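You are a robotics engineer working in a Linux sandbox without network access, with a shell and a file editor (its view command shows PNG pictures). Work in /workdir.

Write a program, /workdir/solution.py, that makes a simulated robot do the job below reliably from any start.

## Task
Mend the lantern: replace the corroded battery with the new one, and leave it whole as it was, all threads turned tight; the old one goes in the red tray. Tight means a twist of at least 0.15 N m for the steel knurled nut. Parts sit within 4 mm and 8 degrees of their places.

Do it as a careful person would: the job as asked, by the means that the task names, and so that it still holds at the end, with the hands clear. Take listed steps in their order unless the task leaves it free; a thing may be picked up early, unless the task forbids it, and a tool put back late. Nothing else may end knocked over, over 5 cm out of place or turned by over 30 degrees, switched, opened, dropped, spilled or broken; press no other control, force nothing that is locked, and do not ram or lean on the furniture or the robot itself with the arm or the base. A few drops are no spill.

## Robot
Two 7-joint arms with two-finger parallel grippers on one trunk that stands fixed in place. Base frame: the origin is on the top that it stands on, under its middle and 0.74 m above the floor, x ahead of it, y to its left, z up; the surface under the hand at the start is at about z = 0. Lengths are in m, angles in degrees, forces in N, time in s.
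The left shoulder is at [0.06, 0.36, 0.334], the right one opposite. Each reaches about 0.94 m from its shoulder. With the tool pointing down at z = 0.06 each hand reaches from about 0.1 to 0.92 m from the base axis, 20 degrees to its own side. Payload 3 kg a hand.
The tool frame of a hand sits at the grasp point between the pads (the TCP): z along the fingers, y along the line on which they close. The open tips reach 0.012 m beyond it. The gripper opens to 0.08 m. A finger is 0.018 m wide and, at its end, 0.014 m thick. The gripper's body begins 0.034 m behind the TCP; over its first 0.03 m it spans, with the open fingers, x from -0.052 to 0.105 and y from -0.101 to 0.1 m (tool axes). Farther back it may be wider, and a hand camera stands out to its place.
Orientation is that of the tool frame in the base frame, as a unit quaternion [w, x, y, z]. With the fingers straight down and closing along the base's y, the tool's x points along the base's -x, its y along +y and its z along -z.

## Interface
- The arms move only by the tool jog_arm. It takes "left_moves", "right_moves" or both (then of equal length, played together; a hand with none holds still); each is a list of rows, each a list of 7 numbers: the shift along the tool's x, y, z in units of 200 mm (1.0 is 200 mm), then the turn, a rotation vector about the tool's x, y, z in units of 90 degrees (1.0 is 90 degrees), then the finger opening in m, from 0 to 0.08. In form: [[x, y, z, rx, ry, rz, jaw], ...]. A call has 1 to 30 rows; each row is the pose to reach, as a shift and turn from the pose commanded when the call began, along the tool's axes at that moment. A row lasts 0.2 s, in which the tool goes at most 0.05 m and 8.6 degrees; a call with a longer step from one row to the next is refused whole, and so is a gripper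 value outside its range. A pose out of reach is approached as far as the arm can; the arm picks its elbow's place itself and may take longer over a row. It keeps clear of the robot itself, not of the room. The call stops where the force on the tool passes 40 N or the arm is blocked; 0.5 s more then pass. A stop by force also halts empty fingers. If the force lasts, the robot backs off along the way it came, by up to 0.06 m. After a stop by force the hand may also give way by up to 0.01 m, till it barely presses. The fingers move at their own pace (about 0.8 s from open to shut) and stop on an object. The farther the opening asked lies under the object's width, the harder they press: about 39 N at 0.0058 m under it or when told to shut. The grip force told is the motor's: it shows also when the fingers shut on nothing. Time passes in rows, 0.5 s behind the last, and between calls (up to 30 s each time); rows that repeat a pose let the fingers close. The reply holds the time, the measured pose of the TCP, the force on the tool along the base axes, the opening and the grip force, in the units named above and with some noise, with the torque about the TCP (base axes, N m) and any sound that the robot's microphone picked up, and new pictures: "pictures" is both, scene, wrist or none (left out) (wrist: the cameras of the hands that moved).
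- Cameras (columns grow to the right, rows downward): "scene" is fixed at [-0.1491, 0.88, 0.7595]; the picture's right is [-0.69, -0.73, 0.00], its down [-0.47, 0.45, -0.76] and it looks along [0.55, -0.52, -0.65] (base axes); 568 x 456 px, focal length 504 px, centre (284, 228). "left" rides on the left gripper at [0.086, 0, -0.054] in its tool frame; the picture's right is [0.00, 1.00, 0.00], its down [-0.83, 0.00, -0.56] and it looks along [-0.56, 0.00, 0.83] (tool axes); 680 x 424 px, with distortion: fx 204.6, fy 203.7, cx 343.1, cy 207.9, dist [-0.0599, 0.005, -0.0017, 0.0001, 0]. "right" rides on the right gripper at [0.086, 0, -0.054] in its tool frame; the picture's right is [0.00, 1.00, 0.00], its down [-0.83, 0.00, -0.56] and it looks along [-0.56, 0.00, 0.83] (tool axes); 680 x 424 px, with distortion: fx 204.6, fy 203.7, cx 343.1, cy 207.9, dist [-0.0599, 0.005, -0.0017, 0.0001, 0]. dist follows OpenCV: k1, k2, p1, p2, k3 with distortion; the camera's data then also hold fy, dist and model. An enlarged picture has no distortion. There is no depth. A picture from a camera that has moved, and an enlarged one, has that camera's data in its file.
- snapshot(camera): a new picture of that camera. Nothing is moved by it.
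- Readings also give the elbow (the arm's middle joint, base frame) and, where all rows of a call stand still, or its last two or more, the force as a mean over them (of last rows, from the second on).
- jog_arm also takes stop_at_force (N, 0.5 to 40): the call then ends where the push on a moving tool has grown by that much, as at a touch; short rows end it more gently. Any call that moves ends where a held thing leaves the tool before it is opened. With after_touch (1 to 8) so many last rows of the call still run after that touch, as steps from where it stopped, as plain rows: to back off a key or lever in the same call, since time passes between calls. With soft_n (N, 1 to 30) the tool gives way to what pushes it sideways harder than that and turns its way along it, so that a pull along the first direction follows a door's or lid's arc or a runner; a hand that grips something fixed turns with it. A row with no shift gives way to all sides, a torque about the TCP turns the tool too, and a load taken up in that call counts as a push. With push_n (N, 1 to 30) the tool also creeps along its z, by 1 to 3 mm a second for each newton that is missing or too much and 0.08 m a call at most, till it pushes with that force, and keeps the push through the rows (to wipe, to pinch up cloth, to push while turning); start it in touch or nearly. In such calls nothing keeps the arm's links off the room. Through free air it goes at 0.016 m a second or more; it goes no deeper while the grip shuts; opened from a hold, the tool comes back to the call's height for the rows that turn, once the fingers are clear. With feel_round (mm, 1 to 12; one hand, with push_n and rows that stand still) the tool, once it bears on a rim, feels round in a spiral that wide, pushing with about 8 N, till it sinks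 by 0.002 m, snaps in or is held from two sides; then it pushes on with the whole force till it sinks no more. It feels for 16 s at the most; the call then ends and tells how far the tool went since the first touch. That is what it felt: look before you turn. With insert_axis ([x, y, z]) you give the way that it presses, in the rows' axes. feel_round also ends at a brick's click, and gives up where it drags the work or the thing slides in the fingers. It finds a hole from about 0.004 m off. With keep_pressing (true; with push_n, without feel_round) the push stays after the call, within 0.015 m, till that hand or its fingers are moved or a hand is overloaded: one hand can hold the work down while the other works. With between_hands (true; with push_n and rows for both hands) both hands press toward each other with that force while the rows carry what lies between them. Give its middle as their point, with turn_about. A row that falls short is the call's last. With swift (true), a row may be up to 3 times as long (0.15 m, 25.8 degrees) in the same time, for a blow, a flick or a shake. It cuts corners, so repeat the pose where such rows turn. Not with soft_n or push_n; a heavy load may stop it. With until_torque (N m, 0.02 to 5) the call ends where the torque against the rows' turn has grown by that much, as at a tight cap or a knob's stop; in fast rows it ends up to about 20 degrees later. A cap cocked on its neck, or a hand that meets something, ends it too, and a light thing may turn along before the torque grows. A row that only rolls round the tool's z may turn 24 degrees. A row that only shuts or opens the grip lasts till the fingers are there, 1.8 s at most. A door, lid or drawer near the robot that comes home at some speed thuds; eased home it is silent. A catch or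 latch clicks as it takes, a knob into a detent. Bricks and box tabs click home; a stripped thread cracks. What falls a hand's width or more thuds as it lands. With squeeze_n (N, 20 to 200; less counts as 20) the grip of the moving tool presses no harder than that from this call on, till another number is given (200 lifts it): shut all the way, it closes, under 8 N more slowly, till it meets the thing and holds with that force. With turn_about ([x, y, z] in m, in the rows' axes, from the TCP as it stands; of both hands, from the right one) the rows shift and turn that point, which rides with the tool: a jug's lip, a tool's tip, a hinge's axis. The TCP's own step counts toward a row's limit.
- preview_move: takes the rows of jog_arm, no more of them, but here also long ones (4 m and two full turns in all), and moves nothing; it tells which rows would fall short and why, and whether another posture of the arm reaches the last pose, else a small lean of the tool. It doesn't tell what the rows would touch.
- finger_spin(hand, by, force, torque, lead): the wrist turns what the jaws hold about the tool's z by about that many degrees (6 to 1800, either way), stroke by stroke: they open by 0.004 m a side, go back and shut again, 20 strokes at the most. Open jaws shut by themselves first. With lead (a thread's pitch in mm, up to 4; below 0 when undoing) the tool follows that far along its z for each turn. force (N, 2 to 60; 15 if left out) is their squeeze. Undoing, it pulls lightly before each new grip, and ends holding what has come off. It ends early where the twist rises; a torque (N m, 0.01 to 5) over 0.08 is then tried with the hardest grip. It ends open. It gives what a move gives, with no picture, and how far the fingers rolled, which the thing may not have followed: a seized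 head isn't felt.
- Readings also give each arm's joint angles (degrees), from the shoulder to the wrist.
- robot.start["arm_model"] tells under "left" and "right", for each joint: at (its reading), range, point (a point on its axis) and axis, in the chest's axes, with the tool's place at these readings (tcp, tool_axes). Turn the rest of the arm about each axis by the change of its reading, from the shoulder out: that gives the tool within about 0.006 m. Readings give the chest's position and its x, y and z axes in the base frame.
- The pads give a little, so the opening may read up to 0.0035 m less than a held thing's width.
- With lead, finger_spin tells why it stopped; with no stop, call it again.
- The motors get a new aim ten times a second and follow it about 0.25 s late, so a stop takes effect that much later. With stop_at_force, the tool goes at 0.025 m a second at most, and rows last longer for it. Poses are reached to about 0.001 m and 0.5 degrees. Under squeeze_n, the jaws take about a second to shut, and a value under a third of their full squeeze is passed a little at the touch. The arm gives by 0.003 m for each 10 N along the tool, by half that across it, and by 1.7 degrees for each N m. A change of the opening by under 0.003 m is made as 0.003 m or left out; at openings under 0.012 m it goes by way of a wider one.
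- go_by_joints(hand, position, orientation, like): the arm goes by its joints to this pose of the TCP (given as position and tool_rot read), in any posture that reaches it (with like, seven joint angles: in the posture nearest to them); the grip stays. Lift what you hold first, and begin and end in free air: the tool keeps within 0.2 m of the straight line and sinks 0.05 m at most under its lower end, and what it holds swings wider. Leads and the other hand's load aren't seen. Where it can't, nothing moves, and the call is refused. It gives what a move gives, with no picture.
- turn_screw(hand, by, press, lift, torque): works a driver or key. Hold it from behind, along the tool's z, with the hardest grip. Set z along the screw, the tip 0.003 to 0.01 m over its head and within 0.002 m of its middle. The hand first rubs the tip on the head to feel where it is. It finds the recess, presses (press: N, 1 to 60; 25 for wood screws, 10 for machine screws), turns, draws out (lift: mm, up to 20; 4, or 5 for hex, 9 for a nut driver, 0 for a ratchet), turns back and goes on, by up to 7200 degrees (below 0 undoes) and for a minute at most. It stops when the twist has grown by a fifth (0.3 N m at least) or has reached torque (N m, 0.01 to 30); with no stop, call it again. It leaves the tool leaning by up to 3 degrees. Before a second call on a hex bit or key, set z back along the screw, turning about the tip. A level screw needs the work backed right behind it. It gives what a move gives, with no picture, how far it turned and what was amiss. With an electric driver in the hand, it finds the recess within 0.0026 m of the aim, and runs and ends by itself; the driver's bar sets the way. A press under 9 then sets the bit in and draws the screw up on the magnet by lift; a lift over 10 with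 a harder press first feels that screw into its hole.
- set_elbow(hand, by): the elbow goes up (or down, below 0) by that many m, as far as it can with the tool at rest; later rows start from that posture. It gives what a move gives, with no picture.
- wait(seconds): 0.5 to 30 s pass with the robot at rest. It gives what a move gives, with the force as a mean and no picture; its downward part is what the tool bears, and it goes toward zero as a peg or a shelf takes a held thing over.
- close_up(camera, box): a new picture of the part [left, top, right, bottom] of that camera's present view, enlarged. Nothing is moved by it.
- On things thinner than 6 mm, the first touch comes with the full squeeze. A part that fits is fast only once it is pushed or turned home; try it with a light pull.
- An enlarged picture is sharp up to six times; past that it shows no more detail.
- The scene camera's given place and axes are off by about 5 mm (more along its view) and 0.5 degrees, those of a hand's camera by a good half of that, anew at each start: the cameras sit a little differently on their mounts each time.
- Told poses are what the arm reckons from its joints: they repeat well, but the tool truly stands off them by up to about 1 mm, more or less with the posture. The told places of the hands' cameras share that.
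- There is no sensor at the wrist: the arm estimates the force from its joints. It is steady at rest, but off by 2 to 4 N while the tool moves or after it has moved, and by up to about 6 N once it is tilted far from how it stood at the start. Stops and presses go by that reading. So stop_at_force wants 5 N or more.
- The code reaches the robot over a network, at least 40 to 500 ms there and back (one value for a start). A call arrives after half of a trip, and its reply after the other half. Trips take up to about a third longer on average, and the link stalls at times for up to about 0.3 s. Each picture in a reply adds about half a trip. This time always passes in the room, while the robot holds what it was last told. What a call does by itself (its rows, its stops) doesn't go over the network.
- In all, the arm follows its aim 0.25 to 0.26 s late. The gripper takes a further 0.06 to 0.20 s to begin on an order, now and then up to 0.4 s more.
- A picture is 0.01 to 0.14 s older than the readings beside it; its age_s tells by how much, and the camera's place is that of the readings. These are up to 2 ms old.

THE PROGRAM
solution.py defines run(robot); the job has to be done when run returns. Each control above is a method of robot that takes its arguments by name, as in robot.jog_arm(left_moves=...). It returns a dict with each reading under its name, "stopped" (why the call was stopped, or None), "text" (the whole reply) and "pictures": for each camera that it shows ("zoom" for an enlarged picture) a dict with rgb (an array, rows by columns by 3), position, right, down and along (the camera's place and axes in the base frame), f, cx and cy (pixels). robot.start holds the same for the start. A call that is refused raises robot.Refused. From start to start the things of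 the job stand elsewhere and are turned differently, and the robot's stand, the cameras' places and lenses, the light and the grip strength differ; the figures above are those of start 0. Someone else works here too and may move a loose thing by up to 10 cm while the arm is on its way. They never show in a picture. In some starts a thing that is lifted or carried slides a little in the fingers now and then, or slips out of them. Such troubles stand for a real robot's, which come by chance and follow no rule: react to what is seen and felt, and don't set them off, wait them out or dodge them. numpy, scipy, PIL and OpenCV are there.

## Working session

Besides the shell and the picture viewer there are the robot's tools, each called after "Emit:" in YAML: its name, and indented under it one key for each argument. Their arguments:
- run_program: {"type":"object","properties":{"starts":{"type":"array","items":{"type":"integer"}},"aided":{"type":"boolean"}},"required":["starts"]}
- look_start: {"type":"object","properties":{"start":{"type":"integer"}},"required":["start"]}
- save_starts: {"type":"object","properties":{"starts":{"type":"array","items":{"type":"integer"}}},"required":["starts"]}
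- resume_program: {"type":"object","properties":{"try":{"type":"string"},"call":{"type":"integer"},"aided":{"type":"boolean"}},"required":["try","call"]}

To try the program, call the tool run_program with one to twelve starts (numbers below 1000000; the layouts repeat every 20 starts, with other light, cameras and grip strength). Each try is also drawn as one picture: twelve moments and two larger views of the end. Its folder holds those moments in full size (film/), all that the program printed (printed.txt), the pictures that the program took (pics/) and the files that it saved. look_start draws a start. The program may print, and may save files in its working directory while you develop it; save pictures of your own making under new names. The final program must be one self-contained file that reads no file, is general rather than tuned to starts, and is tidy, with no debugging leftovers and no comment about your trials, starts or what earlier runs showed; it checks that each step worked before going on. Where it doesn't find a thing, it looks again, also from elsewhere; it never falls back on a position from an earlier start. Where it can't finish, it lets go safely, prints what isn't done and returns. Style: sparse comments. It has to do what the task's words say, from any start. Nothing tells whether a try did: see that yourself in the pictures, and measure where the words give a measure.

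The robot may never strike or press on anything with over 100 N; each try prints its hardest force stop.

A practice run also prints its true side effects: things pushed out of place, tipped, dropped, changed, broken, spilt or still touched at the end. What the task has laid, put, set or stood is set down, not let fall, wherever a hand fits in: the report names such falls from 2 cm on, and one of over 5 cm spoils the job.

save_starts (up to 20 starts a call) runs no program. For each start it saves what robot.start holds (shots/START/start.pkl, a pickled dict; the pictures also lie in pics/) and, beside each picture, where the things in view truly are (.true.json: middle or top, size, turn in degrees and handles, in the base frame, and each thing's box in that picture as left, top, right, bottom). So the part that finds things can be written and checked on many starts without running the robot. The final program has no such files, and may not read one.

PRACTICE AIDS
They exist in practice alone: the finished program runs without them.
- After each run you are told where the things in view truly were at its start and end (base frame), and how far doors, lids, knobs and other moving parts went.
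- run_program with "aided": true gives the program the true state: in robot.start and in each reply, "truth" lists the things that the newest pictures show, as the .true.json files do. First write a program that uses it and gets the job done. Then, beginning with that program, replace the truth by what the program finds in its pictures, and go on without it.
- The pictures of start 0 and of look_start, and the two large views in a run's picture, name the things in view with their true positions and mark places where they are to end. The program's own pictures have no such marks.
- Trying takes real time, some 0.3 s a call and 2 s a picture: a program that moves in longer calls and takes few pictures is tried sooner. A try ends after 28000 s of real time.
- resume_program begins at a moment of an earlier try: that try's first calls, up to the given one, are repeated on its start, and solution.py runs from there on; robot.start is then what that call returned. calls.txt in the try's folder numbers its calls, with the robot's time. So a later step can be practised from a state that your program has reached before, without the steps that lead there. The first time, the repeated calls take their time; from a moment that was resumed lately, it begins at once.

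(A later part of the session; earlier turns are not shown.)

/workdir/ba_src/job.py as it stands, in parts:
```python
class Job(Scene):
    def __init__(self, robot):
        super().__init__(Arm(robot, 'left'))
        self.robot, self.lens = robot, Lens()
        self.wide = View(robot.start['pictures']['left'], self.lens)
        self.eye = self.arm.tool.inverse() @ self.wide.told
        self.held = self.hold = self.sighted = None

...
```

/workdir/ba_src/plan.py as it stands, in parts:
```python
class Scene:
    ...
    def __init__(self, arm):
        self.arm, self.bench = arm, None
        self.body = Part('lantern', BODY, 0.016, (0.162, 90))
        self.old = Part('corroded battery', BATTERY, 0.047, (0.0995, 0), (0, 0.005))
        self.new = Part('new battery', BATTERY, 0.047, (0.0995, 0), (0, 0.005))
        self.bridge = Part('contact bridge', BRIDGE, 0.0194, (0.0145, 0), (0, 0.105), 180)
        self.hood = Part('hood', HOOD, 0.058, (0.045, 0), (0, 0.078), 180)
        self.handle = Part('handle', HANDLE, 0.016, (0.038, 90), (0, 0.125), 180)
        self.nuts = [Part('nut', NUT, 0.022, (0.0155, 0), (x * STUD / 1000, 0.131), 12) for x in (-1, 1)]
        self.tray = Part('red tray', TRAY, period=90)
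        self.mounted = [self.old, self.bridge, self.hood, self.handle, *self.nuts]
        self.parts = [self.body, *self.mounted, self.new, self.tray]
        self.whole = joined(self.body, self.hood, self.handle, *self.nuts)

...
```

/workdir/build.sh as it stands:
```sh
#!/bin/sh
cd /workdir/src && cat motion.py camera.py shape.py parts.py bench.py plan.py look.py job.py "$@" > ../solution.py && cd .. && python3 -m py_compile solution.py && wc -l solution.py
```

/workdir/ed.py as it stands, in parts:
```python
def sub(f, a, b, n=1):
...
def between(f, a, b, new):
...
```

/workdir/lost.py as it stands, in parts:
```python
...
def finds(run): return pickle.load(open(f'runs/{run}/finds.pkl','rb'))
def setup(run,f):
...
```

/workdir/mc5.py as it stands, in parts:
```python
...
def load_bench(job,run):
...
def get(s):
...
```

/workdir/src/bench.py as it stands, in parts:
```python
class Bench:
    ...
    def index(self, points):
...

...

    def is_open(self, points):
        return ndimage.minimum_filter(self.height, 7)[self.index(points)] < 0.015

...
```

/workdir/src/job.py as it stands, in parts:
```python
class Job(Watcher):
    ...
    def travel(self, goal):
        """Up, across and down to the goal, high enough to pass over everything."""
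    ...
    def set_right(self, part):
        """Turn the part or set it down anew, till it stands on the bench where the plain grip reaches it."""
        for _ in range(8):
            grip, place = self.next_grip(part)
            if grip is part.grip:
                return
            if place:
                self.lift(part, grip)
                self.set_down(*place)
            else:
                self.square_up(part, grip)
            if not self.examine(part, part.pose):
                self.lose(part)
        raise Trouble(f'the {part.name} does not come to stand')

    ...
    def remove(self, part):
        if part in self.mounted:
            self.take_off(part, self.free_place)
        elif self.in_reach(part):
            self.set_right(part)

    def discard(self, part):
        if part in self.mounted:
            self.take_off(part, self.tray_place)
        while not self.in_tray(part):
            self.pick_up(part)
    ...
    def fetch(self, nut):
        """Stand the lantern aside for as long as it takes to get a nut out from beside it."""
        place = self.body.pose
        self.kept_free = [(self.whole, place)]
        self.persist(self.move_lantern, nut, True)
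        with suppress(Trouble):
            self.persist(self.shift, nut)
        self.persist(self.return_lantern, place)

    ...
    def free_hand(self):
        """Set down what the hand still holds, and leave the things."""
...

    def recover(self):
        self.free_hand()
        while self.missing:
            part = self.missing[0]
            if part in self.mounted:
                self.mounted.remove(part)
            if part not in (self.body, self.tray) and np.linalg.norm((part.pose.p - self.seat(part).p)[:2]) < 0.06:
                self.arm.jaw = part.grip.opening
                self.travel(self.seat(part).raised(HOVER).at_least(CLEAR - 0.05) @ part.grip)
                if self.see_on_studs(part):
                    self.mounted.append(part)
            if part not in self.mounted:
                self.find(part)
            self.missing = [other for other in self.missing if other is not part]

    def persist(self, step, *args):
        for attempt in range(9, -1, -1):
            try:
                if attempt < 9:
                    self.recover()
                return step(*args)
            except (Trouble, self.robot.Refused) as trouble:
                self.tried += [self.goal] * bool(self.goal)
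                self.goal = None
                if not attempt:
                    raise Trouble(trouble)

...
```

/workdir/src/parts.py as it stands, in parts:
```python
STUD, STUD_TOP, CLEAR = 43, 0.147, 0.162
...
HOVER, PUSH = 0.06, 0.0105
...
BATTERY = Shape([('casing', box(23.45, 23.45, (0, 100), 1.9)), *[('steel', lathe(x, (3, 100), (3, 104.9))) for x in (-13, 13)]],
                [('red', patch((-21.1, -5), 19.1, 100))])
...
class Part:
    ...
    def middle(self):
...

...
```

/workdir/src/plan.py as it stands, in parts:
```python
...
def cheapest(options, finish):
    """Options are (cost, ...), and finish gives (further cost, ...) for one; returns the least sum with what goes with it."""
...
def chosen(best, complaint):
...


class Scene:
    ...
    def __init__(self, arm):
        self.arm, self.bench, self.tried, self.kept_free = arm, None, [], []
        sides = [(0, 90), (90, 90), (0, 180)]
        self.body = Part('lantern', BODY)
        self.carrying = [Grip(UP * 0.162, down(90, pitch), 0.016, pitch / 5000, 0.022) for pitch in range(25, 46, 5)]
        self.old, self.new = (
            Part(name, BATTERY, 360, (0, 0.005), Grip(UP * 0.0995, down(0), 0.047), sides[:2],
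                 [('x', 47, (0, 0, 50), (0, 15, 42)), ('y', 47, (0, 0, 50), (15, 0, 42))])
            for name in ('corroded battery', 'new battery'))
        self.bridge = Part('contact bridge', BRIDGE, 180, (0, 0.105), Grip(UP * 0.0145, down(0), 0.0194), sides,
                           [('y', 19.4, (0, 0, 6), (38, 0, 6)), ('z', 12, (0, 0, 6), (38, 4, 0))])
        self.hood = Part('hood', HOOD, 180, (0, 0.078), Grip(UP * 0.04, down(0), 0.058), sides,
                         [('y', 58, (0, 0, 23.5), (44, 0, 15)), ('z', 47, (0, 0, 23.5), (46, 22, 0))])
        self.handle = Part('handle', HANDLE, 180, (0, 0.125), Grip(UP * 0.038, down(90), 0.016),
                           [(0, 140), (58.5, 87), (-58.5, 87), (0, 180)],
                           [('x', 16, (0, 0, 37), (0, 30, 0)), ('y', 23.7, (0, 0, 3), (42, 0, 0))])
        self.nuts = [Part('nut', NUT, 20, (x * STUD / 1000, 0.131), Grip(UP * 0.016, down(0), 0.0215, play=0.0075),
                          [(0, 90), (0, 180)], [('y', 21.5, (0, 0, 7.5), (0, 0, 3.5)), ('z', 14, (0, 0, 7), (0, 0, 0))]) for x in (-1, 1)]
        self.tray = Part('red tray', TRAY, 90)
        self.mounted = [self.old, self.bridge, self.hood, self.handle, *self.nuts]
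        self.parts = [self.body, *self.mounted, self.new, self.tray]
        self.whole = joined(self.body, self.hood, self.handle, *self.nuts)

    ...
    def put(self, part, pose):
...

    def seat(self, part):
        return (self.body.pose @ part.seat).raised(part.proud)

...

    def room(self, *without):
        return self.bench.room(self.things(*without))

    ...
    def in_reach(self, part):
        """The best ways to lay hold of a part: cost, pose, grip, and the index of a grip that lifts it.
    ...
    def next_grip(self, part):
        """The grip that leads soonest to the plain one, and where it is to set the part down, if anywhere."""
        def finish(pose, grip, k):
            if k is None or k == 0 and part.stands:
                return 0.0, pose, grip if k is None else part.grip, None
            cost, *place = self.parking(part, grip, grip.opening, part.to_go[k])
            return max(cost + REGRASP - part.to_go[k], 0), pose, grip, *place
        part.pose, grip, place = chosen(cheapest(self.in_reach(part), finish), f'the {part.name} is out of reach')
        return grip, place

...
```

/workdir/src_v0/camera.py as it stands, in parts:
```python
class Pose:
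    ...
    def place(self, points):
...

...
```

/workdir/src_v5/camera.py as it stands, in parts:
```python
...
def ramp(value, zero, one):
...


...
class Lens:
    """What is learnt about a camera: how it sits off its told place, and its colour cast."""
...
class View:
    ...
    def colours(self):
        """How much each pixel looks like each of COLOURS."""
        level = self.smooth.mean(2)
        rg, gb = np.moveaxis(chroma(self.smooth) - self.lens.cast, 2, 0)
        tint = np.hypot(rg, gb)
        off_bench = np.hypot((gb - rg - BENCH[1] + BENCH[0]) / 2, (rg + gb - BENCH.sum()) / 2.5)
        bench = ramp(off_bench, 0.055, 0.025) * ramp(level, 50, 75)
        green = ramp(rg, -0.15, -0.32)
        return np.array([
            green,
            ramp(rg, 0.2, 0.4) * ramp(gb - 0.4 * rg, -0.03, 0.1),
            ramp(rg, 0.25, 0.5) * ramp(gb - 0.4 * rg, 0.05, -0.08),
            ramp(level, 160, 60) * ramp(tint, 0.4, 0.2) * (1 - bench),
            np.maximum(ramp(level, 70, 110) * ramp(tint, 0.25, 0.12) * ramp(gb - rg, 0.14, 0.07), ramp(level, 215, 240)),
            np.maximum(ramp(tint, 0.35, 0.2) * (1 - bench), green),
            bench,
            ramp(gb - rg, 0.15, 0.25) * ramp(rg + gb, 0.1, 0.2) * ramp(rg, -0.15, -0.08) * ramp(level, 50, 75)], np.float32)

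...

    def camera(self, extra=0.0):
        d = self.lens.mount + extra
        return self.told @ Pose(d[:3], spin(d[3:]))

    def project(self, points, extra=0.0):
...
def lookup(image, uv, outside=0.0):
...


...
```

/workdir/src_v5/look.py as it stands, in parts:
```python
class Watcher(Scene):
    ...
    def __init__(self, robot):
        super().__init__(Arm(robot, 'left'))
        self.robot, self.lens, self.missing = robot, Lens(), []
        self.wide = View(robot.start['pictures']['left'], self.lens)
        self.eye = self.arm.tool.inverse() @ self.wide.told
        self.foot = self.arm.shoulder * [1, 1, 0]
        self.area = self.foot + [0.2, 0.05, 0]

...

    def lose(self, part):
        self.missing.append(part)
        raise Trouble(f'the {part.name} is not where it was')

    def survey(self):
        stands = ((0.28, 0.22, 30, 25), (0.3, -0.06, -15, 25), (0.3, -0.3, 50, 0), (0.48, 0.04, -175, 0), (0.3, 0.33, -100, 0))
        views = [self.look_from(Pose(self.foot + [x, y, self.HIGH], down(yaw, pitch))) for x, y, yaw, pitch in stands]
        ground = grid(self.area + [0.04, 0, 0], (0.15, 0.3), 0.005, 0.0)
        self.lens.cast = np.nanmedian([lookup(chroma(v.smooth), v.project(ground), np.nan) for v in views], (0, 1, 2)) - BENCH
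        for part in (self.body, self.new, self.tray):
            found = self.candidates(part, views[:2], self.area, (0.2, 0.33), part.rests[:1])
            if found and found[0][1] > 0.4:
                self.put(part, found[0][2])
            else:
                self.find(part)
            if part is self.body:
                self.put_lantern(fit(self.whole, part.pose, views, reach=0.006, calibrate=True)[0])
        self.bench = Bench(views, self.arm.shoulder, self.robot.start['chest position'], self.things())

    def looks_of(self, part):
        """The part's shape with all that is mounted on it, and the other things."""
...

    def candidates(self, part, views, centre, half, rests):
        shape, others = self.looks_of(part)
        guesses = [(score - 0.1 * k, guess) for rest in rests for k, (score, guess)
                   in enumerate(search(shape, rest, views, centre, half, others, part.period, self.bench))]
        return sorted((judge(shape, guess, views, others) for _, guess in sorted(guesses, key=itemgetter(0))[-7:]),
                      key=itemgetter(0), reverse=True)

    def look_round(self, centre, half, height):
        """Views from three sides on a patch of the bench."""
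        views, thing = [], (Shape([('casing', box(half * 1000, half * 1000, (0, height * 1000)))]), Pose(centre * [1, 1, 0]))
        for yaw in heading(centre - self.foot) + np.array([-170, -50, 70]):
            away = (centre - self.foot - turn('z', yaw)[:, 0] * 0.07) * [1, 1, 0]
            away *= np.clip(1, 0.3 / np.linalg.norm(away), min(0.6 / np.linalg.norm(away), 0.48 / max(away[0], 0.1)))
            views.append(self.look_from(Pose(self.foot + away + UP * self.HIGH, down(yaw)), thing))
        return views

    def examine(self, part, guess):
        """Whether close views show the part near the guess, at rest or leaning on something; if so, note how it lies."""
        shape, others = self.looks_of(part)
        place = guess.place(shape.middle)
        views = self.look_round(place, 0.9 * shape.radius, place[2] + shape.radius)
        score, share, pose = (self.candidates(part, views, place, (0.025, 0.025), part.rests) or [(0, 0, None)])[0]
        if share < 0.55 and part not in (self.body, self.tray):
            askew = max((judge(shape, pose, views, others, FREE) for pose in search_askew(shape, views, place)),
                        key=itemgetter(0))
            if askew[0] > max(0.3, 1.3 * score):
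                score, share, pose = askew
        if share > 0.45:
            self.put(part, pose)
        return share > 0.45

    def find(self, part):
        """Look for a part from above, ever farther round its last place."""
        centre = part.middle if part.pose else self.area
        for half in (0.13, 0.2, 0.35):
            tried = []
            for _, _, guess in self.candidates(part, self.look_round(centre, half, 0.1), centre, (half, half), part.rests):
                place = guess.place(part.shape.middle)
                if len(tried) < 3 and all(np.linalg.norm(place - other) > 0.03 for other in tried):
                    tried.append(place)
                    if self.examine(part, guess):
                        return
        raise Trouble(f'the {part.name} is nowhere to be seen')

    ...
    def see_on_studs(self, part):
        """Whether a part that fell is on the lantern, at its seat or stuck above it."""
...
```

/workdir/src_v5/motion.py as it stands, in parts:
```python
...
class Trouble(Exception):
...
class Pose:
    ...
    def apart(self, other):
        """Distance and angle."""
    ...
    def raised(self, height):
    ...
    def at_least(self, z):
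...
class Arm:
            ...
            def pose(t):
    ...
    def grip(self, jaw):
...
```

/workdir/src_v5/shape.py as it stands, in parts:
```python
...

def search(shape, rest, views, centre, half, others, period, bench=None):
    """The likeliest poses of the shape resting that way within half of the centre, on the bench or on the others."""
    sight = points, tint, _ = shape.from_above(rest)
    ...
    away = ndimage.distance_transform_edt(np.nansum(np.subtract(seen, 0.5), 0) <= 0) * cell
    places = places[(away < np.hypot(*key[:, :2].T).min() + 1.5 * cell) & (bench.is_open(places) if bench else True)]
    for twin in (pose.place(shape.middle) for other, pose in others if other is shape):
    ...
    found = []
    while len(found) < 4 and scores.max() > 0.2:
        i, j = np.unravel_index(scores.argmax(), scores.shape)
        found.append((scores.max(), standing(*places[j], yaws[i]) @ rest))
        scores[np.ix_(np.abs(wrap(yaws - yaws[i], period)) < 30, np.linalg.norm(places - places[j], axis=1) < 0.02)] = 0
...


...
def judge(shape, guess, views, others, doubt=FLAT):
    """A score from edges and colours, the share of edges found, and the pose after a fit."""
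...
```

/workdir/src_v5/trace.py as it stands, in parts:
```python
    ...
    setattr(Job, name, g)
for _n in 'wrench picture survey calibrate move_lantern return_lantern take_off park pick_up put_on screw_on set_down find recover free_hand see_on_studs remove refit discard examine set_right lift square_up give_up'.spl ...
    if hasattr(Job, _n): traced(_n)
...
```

View /workdir/v/m.png

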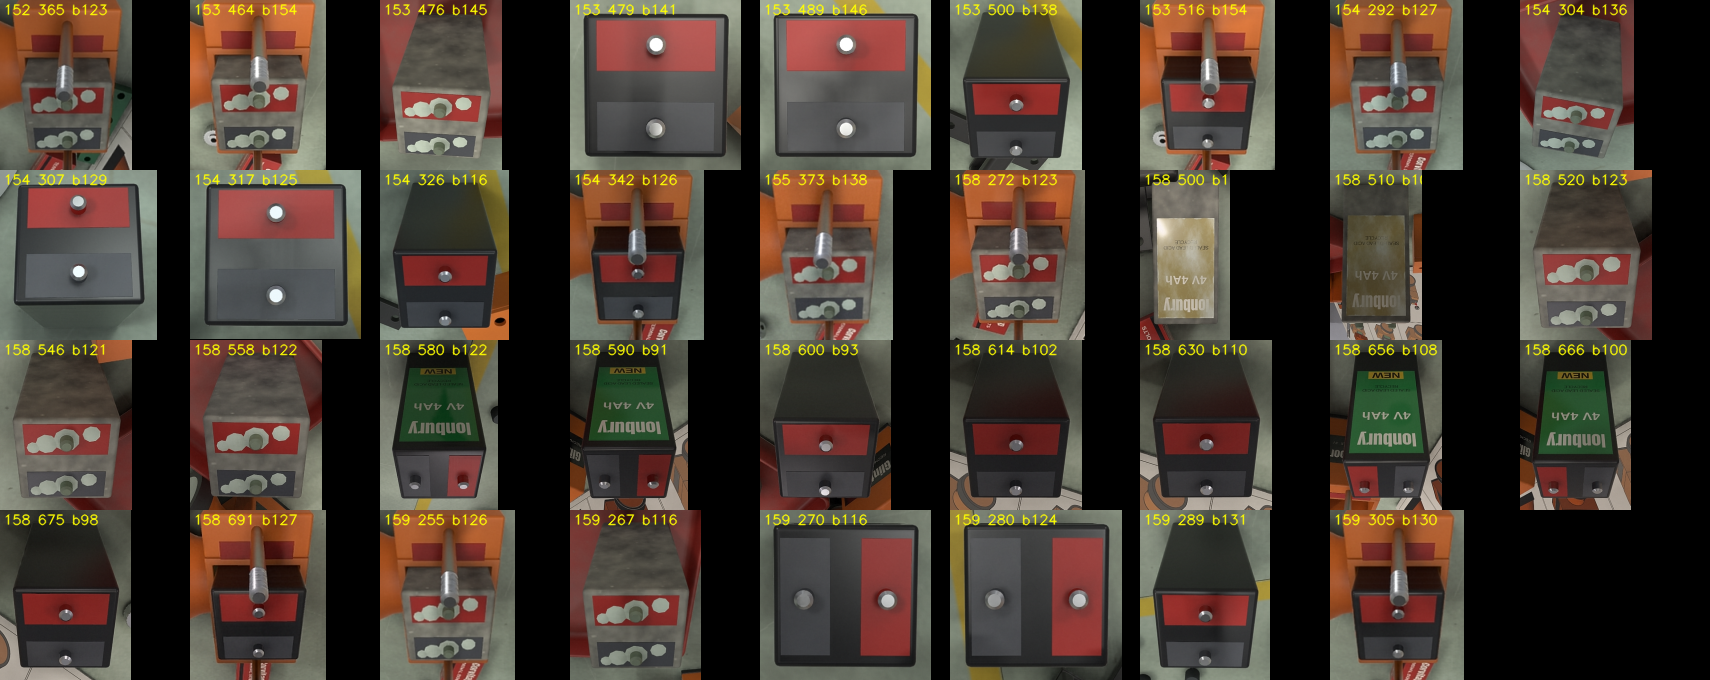

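```bash
cd /workdir && cat > t22.py <<'E'
from mc5 import *
def truth_of(f,name):
    T=[t for L in f['truth'] for t in L if t['name']==name]; return np.array(T[-1]['centre']) if T else None
def dark(pose,V):
    out=[]
    for v in V:
        level=v.smooth.mean(2); b=np.average(level,weights=v.colours[-2]+1e-6)
        out.append(lookup(np.maximum(ramp(level/b,0.6,0.4),v.colours[0]).astype(np.float32),v.project(pose.place(BATTERY.cloud))).mean())
    return np.round(out,2)
def one(a):
    run,f=a; job,part,V=setup(run,f); load_bench(job,run); tr=truth_of(f,part.name)
    if tr is None or np.abs(tr-f['centre'])[:2].max()>f['half'][0]: return
    C=job.candidates(part,V,f['centre'],f['half'],part.rests)
    k=[i for i,c in enumerate(C) if np.linalg.norm(c[2].place(part.shape.middle)-tr)<0.015]
    return run[-3:],f['call'],part.name[:3],f['half'][0],'rank',k[:1],'%.2f %.2f'%C[k[0]][:2] if k else '', 'false %.2f'%max([c[0] for i,c in enumerate(C) if np.linalg.norm(c[2].place(part.shape.middle)-tr)>0.04],default=0),dark(C[k[0]][2],V) if k else ''
if __name__=='__main__':
    A=[(r[5:],f) for r in sorted(glob.glob('runs/029_*')) for f in finds(r[5:]) if f['part'] in (1,7) and not (r.endswith('152') and f['call']>400)]
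    for o in Pool(2).imap(one,A):
        if o: print(*o)
E
OMP_NUM_THREADS=1 python3 t22.py > a.out; python3 - <<'E'
import sys; sys.path.insert(0,'/workdir')
from ed import *
sub('camera.py','''        green = ramp(rg, -0.15, -0.32)
''','''        green = ramp(rg, -0.15, -0.32)
        yellow = ramp(gb - rg, 0.15, 0.25) * ramp(rg + gb, 0.1, 0.2) * ramp(rg, -0.15, -0.08) * ramp(level, 50, 75)
''')
sub('camera.py','''            np.maximum(ramp(tint, 0.35, 0.2) * (1 - bench), green),
            bench,
            ramp(gb - rg, 0.15, 0.25) * ramp(rg + gb, 0.1, 0.2) * ramp(rg, -0.15, -0.08) * ramp(level, 50, 75)], np.float32)''','''            np.max([ramp(tint, 0.35, 0.2) * (1 - bench), green, yellow], 0),
            bench,
            yellow], np.float32)''')
sub('camera.py',"'tape'","'yellow'")
E
OMP_NUM_THREADS=1 python3 t22.py > b.out; paste <(cut -c1-52 a.out) <(cut -d' ' -f5- b.out) | column -t -s$'\t'
```

```text
bash: column: command not found
```

```bash
cd /workdir && paste <(sed 's/ \[0\.[^]]*\]$//' a.out) <(cut -d' ' -f6- b.out)
```

```text
152 11 new 0.2 rank [0] 0.57 0.93 false 0.16	[0] 0.53 0.93 false 0.16 [0.79 0.18]
152 384 cor 0.13 rank []  false 0.16 	[]  false 0.16 
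153 11 new 0.2 rank [0] 0.62 0.95 false 0.31	[0] 0.58 0.94 false 0.27 [0.68 0.21]
153 497 new 0.025 rank [0] 0.67 0.91 false 0.00	[0] 0.61 0.91 false 0.00 [0.58 0.58 0.53]
154 11 new 0.2 rank [0] 0.59 0.97 false 0.10	[0] 0.59 0.97 false 0.10 [0.65 0.25]
154 323 new 0.025 rank [0] 0.46 0.68 false 0.00	[0] 0.43 0.68 false 0.00 [0.55 0.59 0.56]
155 11 new 0.2 rank [0] 0.50 0.87 false 0.10	[0] 0.49 0.88 false 0.10 [0.69 0.24]
155 420 cor 0.2 rank [1] 0.43 0.84 false 0.52	[1] 0.41 0.83 false 0.44 [0.18 0.23 0.1 ]
158 11 new 0.2 rank [0] 0.60 0.95 false 0.13	[0] 0.56 0.95 false 0.13 [0.49 0.22]
158 317 cor 0.2 rank []  false 0.14 	[0] 0.20 0.56 false 0.14 [0.33 0.28 0.04]
158 344 cor 0.35 rank []  false 0.22 	[0] 0.27 0.74 false 0.21 [0.27 0.26 0.01]
158 404 cor 0.2 rank []  false 0.15 	[0] 0.17 0.48 false 0.15 [0.34 0.29 0.11]
158 430 cor 0.35 rank []  false 0.23 	[]  false 0.23 
158 490 cor 0.2 rank []  false 0.13 	[0] 0.25 0.71 false 0.13 [0.25 0.24 0.02]
158 497 cor 0.025 rank [0] 0.28 0.66 false 0.00	[0] 0.34 0.67 false 0.00 [0.14 0.14 0.13]
158 516 cor 0.025 rank [0] 0.29 0.74 false 0.00	[0] 0.26 0.74 false 0.00 [0.39 0.14 0.25]
158 535 cor 0.13 rank [0] 0.30 0.78 false 0.00	[0] 0.28 0.78 false 0.16 [0.31 0.09 0.19]
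158 542 cor 0.025 rank [0] 0.25 0.65 false 0.00	[0] 0.23 0.66 false 0.00 [0.31 0.12 0.26]
158 570 new 0.13 rank [0] 0.49 0.73 false 0.17	[0] 0.44 0.72 false 0.18 [0.51 0.65 0.18]
158 577 new 0.025 rank [0] 0.43 0.67 false 0.00	[0] 0.42 0.68 false 0.00 [0.65 0.51 0.6 ]
158 596 new 0.025 rank [0] 0.45 0.72 false 0.00	[0] 0.45 0.72 false 0.00 [0.67 0.63 0.45]
158 646 new 0.13 rank [0] 0.46 0.83 false 0.14	[0] 0.46 0.83 false 0.14 [0.63 0.7  0.42]
158 653 new 0.025 rank [0] 0.38 0.65 false 0.00	[0] 0.38 0.65 false 0.00 [0.61 0.65 0.42]
158 672 new 0.025 rank [0] 0.40 0.67 false 0.00	[0] 0.40 0.67 false 0.00 [0.69 0.66 0.41]
159 11 new 0.2 rank [0] 0.55 0.92 false 0.15	[0] 0.54 0.92 false 0.15 [0.63 0.36]
159 286 new 0.025 rank [0] 0.57 0.83 false 0.00	[0] 0.53 0.80 false 0.00 [0.51 0.53 0.58]
```

```bash
cd /workdir && python3 - <<'E'
from ed import *
sub('camera.py','''    def camera(self, extra=0.0):''','''    def depth_of_colour(self, points):
        """The share of the points that look black or green."""
        level = self.smooth.mean(2)
        black = ramp(level / np.average(level, weights=self.colours[-2] + 1e-6), 0.6, 0.4)
        return lookup(np.maximum(black, self.colours[0]), self.project(points)).mean()

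    def camera(self, extra=0.0):''')
sub('look.py','''        if share > 0.45:
            self.put(part, pose)
        return share > 0.45

    def find''','''        if part is self.old and np.mean([view.depth_of_colour(pose.place(shape.cloud)) for view in views]) > 0.45:
            return False
        if share > 0.45:
            self.put(part, pose)
        return share > 0.45

    def find''')
between('job.py','''    def recover(self):''','''    def persist(''','''    def look_on_lantern(self, part):
        """A part may have fallen onto the studs, and may have knocked the lantern round."""
        for _ in range(2):
            self.arm.jaw, before = part.grip.opening, self.body.pose
            self.travel(self.seat(part).raised(HOVER).at_least(CLEAR - 0.05) @ part.grip)
            if self.see_on_studs(part):
                return self.mounted.append(part)
            self.examine(self.body, before)
            if np.all(before.apart(self.body.pose) < [0.002, 2]):
                return

    def recover(self):
        self.free_hand()
        while self.missing:
            part = self.missing[0]
            if part in self.mounted:
                self.mounted.remove(part)
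            if part not in (self.body, self.tray) and np.linalg.norm((part.pose.p - self.seat(part).p)[:2]) < 0.06:
                self.look_on_lantern(part)
            if part not in self.mounted:
                self.find(part)
            self.missing = [other for other in self.missing if other is not part]

''')
E
./tn.sh 029_start153 160 330 150 | grep "T steel\|cands\|^!!\|^[A-Z]" | grep -v EXAMINE | head -60; grep -n "T steel" runs/029_start153/trace.txt | tail -2
```

```text
      T steel knurled nut (0.383, 0.379, 0.149, 143.0, 0)
SET_DOWN t375
DROP nut row 6 of 9 [0.4374 0.5514 0.195 ]
!! Trouble the held thing left the tool; the commanded pose is now the measured one
RECOVER t376
FREE_HAND t376
FIND nut t380
      T steel knurled nut (0.33, 0.62, 0.007, 106.0, 0) (0.4, 0.412, 0.133, 156.0, 12)
    cands nut half 0.13 3.3s [0.22 0.49 r1 [492 383  11]] [0.21 0.46 r2 [493 491   7]] [0.19 0.40 r2 [491 391   7]] [0.19 0.54 r1 [493 497  11]]
    cands nut half 0.025 1.3s [0.18 0.38 r1 [492 385  11]] [0.15 0.31 r1 [492 389  11]] [0.11 0.29 r2 [495 386   7]] [0.10 0.31 r1 [494 398  11]]
    cands nut half 0.025 1.3s [0.17 0.39 r1 [493 483  11]] [0.15 0.32 r1 [490 484  11]] [0.10 0.24 r1 [490 525  11]] [0.09 0.29 r0 [496 485   7]]
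    cands nut half 0.2 5.0s [0.27 0.57 r1 [495 283  11]] [0.26 0.54 r1 [495 286  11]] [0.26 0.52 r1 [493 283  11]] [0.24 0.50 r2 [490 391   7]]
    cands nut half 0.025 1.1s [0.17 0.32 r1 [492 288  11]] [0.15 0.30 r1 [492 285  11]] [0.12 0.28 r2 [496 285   7]] [0.12 0.27 r1 [494 283  11]]
    cands nut half 0.025 1.2s [0.15 0.35 r1 [492 380  11]] [0.15 0.32 r1 [492 385  11]] [0.09 0.32 r2 [495 405   7]] [0.09 0.20 r1 [492 425  11]]
    cands nut half 0.35 7.7s [0.27 0.59 r1 [488 186  11]] [0.27 0.56 r1 [492 384  11]] [0.26 0.54 r1 [493 282  11]] [0.24 0.55 r2 [495 384   7]]
    cands nut half 0.025 1.2s [0.10 0.22 r1 [490 198  11]] [0.09 0.22 r2 [496 155   7]] [0.09 0.18 r1 [490 187  11]] [0.09 0.26 r0 [497 164   7]]
    cands nut half 0.025 1.3s [0.15 0.35 r1 [493 382  11]] [0.14 0.29 r1 [493 384  11]] [0.13 0.27 r1 [491 388  11]] [0.10 0.25 r2 [495 385   7]]
    cands nut half 0.025 1.0s [0.19 0.36 r1 [493 286  11]] [0.18 0.36 r1 [493 285  11]] [0.11 0.27 r1 [495 284  11]] [0.10 0.23 r2 [492 289   7]]
!! Trouble the nut is nowhere to be seen
RECOVER t577
FREE_HAND t577
FIND nut t584
    cands nut half 0.13 3.4s [0.24 0.51 r1 [491 384  11]] [0.21 0.47 r2 [495 389   7]] [0.21 0.43 r1 [492 386  11]] [0.20 0.44 r2 [490 490   7]]
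    cands nut half 0.025 1.2s [0.17 0.36 r1 [492 385  11]] [0.14 0.29 r1 [493 385  11]] [0.10 0.29 r1 [494 399  11]] [0.09 0.23 r2 [496 363   7]]
    cands nut half 0.025 1.2s [0.17 0.34 r1 [490 486  11]] [0.16 0.37 r1 [493 484  11]] [0.09 0.27 r0 [496 485   7]] [0.09 0.20 r2 [490 491   7]]
    cands nut half 0.2 5.1s [0.31 0.60 r1 [493 282  11]] [0.28 0.54 r1 [493 283  11]] [0.25 0.54 r1 [496 282  11]] [0.24 0.49 r2 [490 390   7]]
    cands nut half 0.025 1.2s [0.18 0.37 r1 [493 290  11]] [0.18 0.35 r1 [493 286  11]] [0.18 0.35 r1 [492 287  11]] [0.13 0.31 r2 [496 286   7]]
    cands nut half 0.025 1.0s [0.16 0.35 r1 [492 385  11]] [0.15 0.34 r1 [491 422  11]] [0.13 0.28 r1 [492 388  11]] [0.10 0.25 r2 [496 370   7]]
    cands nut half 0.35 6.8s [0.29 0.60 r1 [494 285  11]] [0.26 0.51 r1 [493 285  11]] [0.23 0.51 r0 [493 393   7]] [0.23 0.52 r2 [490 487   7]]
    cands nut half 0.025 1.1s [0.19 0.37 r1 [493 285  11]] [0.16 0.32 r1 [493 280  11]] [0.13 0.31 r2 [496 283   7]] [0.11 0.26 r1 [494 285  11]]
    cands nut half 0.025 1.1s [0.18 0.39 r1 [492 384  11]] [0.14 0.31 r1 [491 421  11]] [0.12 0.28 r1 [493 382  11]] [0.09 0.32 r2 [495 406   7]]
    cands nut half 0.025 1.1s [0.17 0.35 r1 [490 486  11]] [0.14 0.29 r1 [491 489  11]] [0.10 0.26 r1 [488 491  11]] [0.09 0.25 r2 [495 487   7]]
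!! Trouble the nut is nowhere to be seen
RECOVER t780
FREE_HAND t780
FIND nut t787
    cands nut half 0.13 3.1s [0.38 0.73 r0 [400 411 132]] [0.26 0.55 r1 [488 487  11]] [0.24 0.48 r1 [490 387  11]] [0.20 0.44 r1 [400 411 136]]
    cands nut half 0.025 1.1s [0.41 0.68 r0 [400 411 132]] [0.24 0.45 r1 [402 413 136]] [0.21 0.40 r1 [398 412 136]] [0.20 0.39 r1 [400 411 136]]
REMOVE nut t824
REMOVE handle t824
TAKE_OFF handle t824
      T steel knurled nut (0.4, 0.411, 0.133, 155.0, 12)
SET_DOWN t839
DROP handle row 6 of 12 [0.3979 0.4994 0.175 ]
!! Trouble slip
RECOVER t844
FREE_HAND t844
615:      T steel knurled nut (0.33, 0.62, 0.007, 106.0, 0)
710:      T steel knurled nut (0.354, 0.318, 0.007, -74.0, 180)
```

```bash
cd /workdir && python3 - <<'E'
from ed import *
between('look.py','''    def lose(self, part):''','''    def survey(''','')
sub('look.py','''self.robot, self.lens, self.missing = robot, Lens(), []''','''self.robot, self.lens = robot, Lens()''')
sub('plan.py','''        self.arm, self.bench, self.tried, self.kept_free = arm, None, [], []''','''        self.arm, self.bench = arm, None
        self.tried, self.kept_free, self.missing = [], [], []''')
sub('plan.py','''    def seat(self, part):''','''    def lose(self, part, why='is not where it was'):
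        self.missing.append(part)
        raise Trouble(f'the {part.name} {why}')

    def seat(self, part):''')
sub('plan.py','''        part.pose, grip, place = chosen(cheapest(self.in_reach(part), finish), f'the {part.name} is out of reach')
        return grip, place''','''        cost, *best = cheapest(self.in_reach(part), finish)
        if cost == np.inf:
            self.lose(part, 'is out of reach')
        part.pose, grip, place = best
        return grip, place''')
sub('look.py','''    def find(self, part):''','''    def check(self, part):
        if not self.examine(part, part.pose):
            self.lose(part)

    def find(self, part):''')
sub('job.py','''            if not self.examine(part, part.pose):
                self.lose(part)
''','''            self.check(part)
''')
sub('job.py','''        elif self.in_reach(part):
            self.set_right(part)
''','''        elif self.in_reach(part):
            self.set_right(part)
        for fallen in [nut for nut in self.nuts if nut not in self.mounted and nut.middle[2] > 0.05]:
            self.check(fallen)
            if self.in_reach(fallen):
                self.set_right(fallen)
''')
sub('job.py','''        place = self.body.pose
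        self.kept_free''','''        self.check(nut)
        place = self.body.pose
        self.kept_free''')
between('bench.py','''    def is_open(self, points):''','''    def room(''','''    def openness(self, points):
        """1 on the bare top, less at the foot of what stands there, 0 within it."""
        lowest, highest = (extreme(self.height, 7)[self.index(points)] for extreme in (ndimage.minimum_filter, ndimage.maximum_filter))
        return 0.5 * (lowest < 0.015) + 0.5 * (highest < 0.015)

''')
sub('shape.py','''def search(shape, rest, views, centre, half, others, period, bench=None):''','''def search(shape, rest, views, centre, half, others, period, odds):''')
sub('shape.py''','''(bench.is_open(places) if bench else True)]''','''(odds(places) > 0)]''')
sub('shape.py','''        i, j = np.unravel_index(scores.argmax(), scores.shape)
        found.append((scores.max(), standing''','''        weighed = scores * (scores > 0.2) * odds(places)
        i, j = np.unravel_index(weighed.argmax(), scores.shape)
        found.append((weighed.max(), standing''')
between('look.py','''        shape, others = self.looks_of(part)
        guesses =''','''    def look_round(''','''        shape, others = self.looks_of(part)
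        odds = self.bench.openness if self.bench else lambda places: 1
        guesses = [(score - 0.1 * k, guess) for rest in rests for k, (score, guess)
                   in enumerate(search(shape, rest, views, centre, half, others, part.period, odds))]
        return sorted((judge(shape, guess, views, others) for _, guess in sorted(guesses, key=itemgetter(0))[-7:]),
                      key=itemgetter(0), reverse=True)

''')
E
cat > t23.py <<'E'
from mc5 import *
NAMES={'nut':'steel knurled nut','handle':'lantern handle','hood':'lantern hood','lantern':'orange lantern'}
def one(a):
    run,f=a; job,part,V=setup(run,f); load_bench(job,run)
    T=[np.array(t['centre']) for L in f['truth'] for t in L if t['name']==NAMES.get(part.name,part.name)]
    if part in job.nuts: T=[t for t in T if np.linalg.norm(t-[n for n in job.nuts if n is not part][0].middle)>0.012]
    T=[t for t in T if np.abs(t-f['centre'])[:2].max()<f['half'][0]]
    if not T: return
    tr=T[-1]; C=job.candidates(part,V,f['centre'],f['half'],part.rests)
    k=[i for i,c in enumerate(C) if np.linalg.norm(c[2].place(part.shape.middle)-tr)<0.015]
    return run[-3:],f['call'],part.name[:3],f['half'][0],'rank',k[:1],'%.2f %.2f'%C[k[0]][:2] if k else '', 'false %.2f'%max([c[0] for i,c in enumerate(C) if np.linalg.norm(c[2].place(part.shape.middle)-tr)>0.04],default=0)
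if __name__=='__main__':
    A=[(r[5:],f) for r in sorted(glob.glob('runs/029_*')) for f in finds(r[5:]) if f['call']>20 and f['half'][0]>0.1 and not (r.endswith('152') and f['call']>380)]
    for o in Pool(2).imap(one,A):
        if o: print(*o)
E
time OMP_NUM_THREADS=1 python3 t23.py | paste - - 
```

```text
152 101 nut 0.13 rank [0] 0.85 0.96 false 0.00	152 294 hoo 0.13 rank [0] 0.82 0.98 false 0.00
152 355 con 0.13 rank [0] 0.69 0.94 false 0.06	153 176 nut 0.13 rank [0] 0.36 0.72 false 0.10
153 196 nut 0.2 rank [0] 0.40 0.81 false 0.13	153 215 nut 0.35 rank [0] 0.35 0.78 false 0.35
153 244 nut 0.13 rank [0] 0.36 0.73 false 0.12	153 264 nut 0.2 rank [0] 0.40 0.81 false 0.28
153 283 nut 0.35 rank [1] 0.33 0.72 false 0.36	153 312 nut 0.13 rank [0] 0.38 0.73 false 0.07
153 422 hoo 0.13 rank [1] 0.14 0.23 false 0.15	154 104 nut 0.13 rank [0] 0.46 0.88 false 0.14
154 170 nut 0.13 rank [0] 0.62 0.75 false 0.21	154 361 con 0.13 rank [0] 0.56 0.92 false 0.07
154 428 han 0.13 rank [0] 0.59 0.78 false 0.00	155 210 nut 0.35 rank []  false 0.32
155 258 nut 0.13 rank [0] 0.54 0.74 false 0.10	155 286 han 0.13 rank [0] 0.54 0.77 false 0.00
155 420 cor 0.2 rank [1] 0.41 0.83 false 0.44	158 101 nut 0.13 rank [0] 0.67 0.82 false 0.23
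158 201 han 0.13 rank [0] 0.58 0.78 false 0.00	158 227 hoo 0.13 rank [0] 0.40 0.49 false 0.00
158 317 cor 0.2 rank [0] 0.20 0.56 false 0.11	158 344 cor 0.35 rank [0] 0.27 0.74 false 0.21
158 404 cor 0.2 rank [1] 0.17 0.48 false 0.11	158 430 cor 0.35 rank [0] 0.26 0.73 false 0.24
158 490 cor 0.2 rank [0] 0.25 0.71 false 0.11	158 535 cor 0.13 rank [0] 0.28 0.78 false 0.16
158 570 new 0.13 rank [0] 0.44 0.72 false 0.11	158 620 lan 0.13 rank [0] 0.47 0.76 false 0.00
158 646 new 0.13 rank [0] 0.46 0.83 false 0.11	158 767 nut 0.13 rank [0] 0.58 0.70 false 0.19
159 101 nut 0.13 rank [0] 0.46 0.71 false 0.31	159 187 han 0.13 rank [0] 0.53 0.79 false 0.00
159 217 han 0.13 rank [0] 0.58 0.78 false 0.00	159 324 con 0.13 rank [0] 0.59 0.89 false 0.00
159 367 hoo 0.13 rank [0] 0.73 0.86 false 0.00	
real	0m55.701s
user	1m47.746s
sys	0m2.220s
```

```bash
cd /workdir && sed -i "s/square_up give_up'/square_up give_up fetch shift look_on_lantern'/" src/trace.py && ./build.sh trace.py && df -h /workdir | tail -1
```

```text
1701 solution.py
/dev/vda        252G  2.4G   79G   3% /
```

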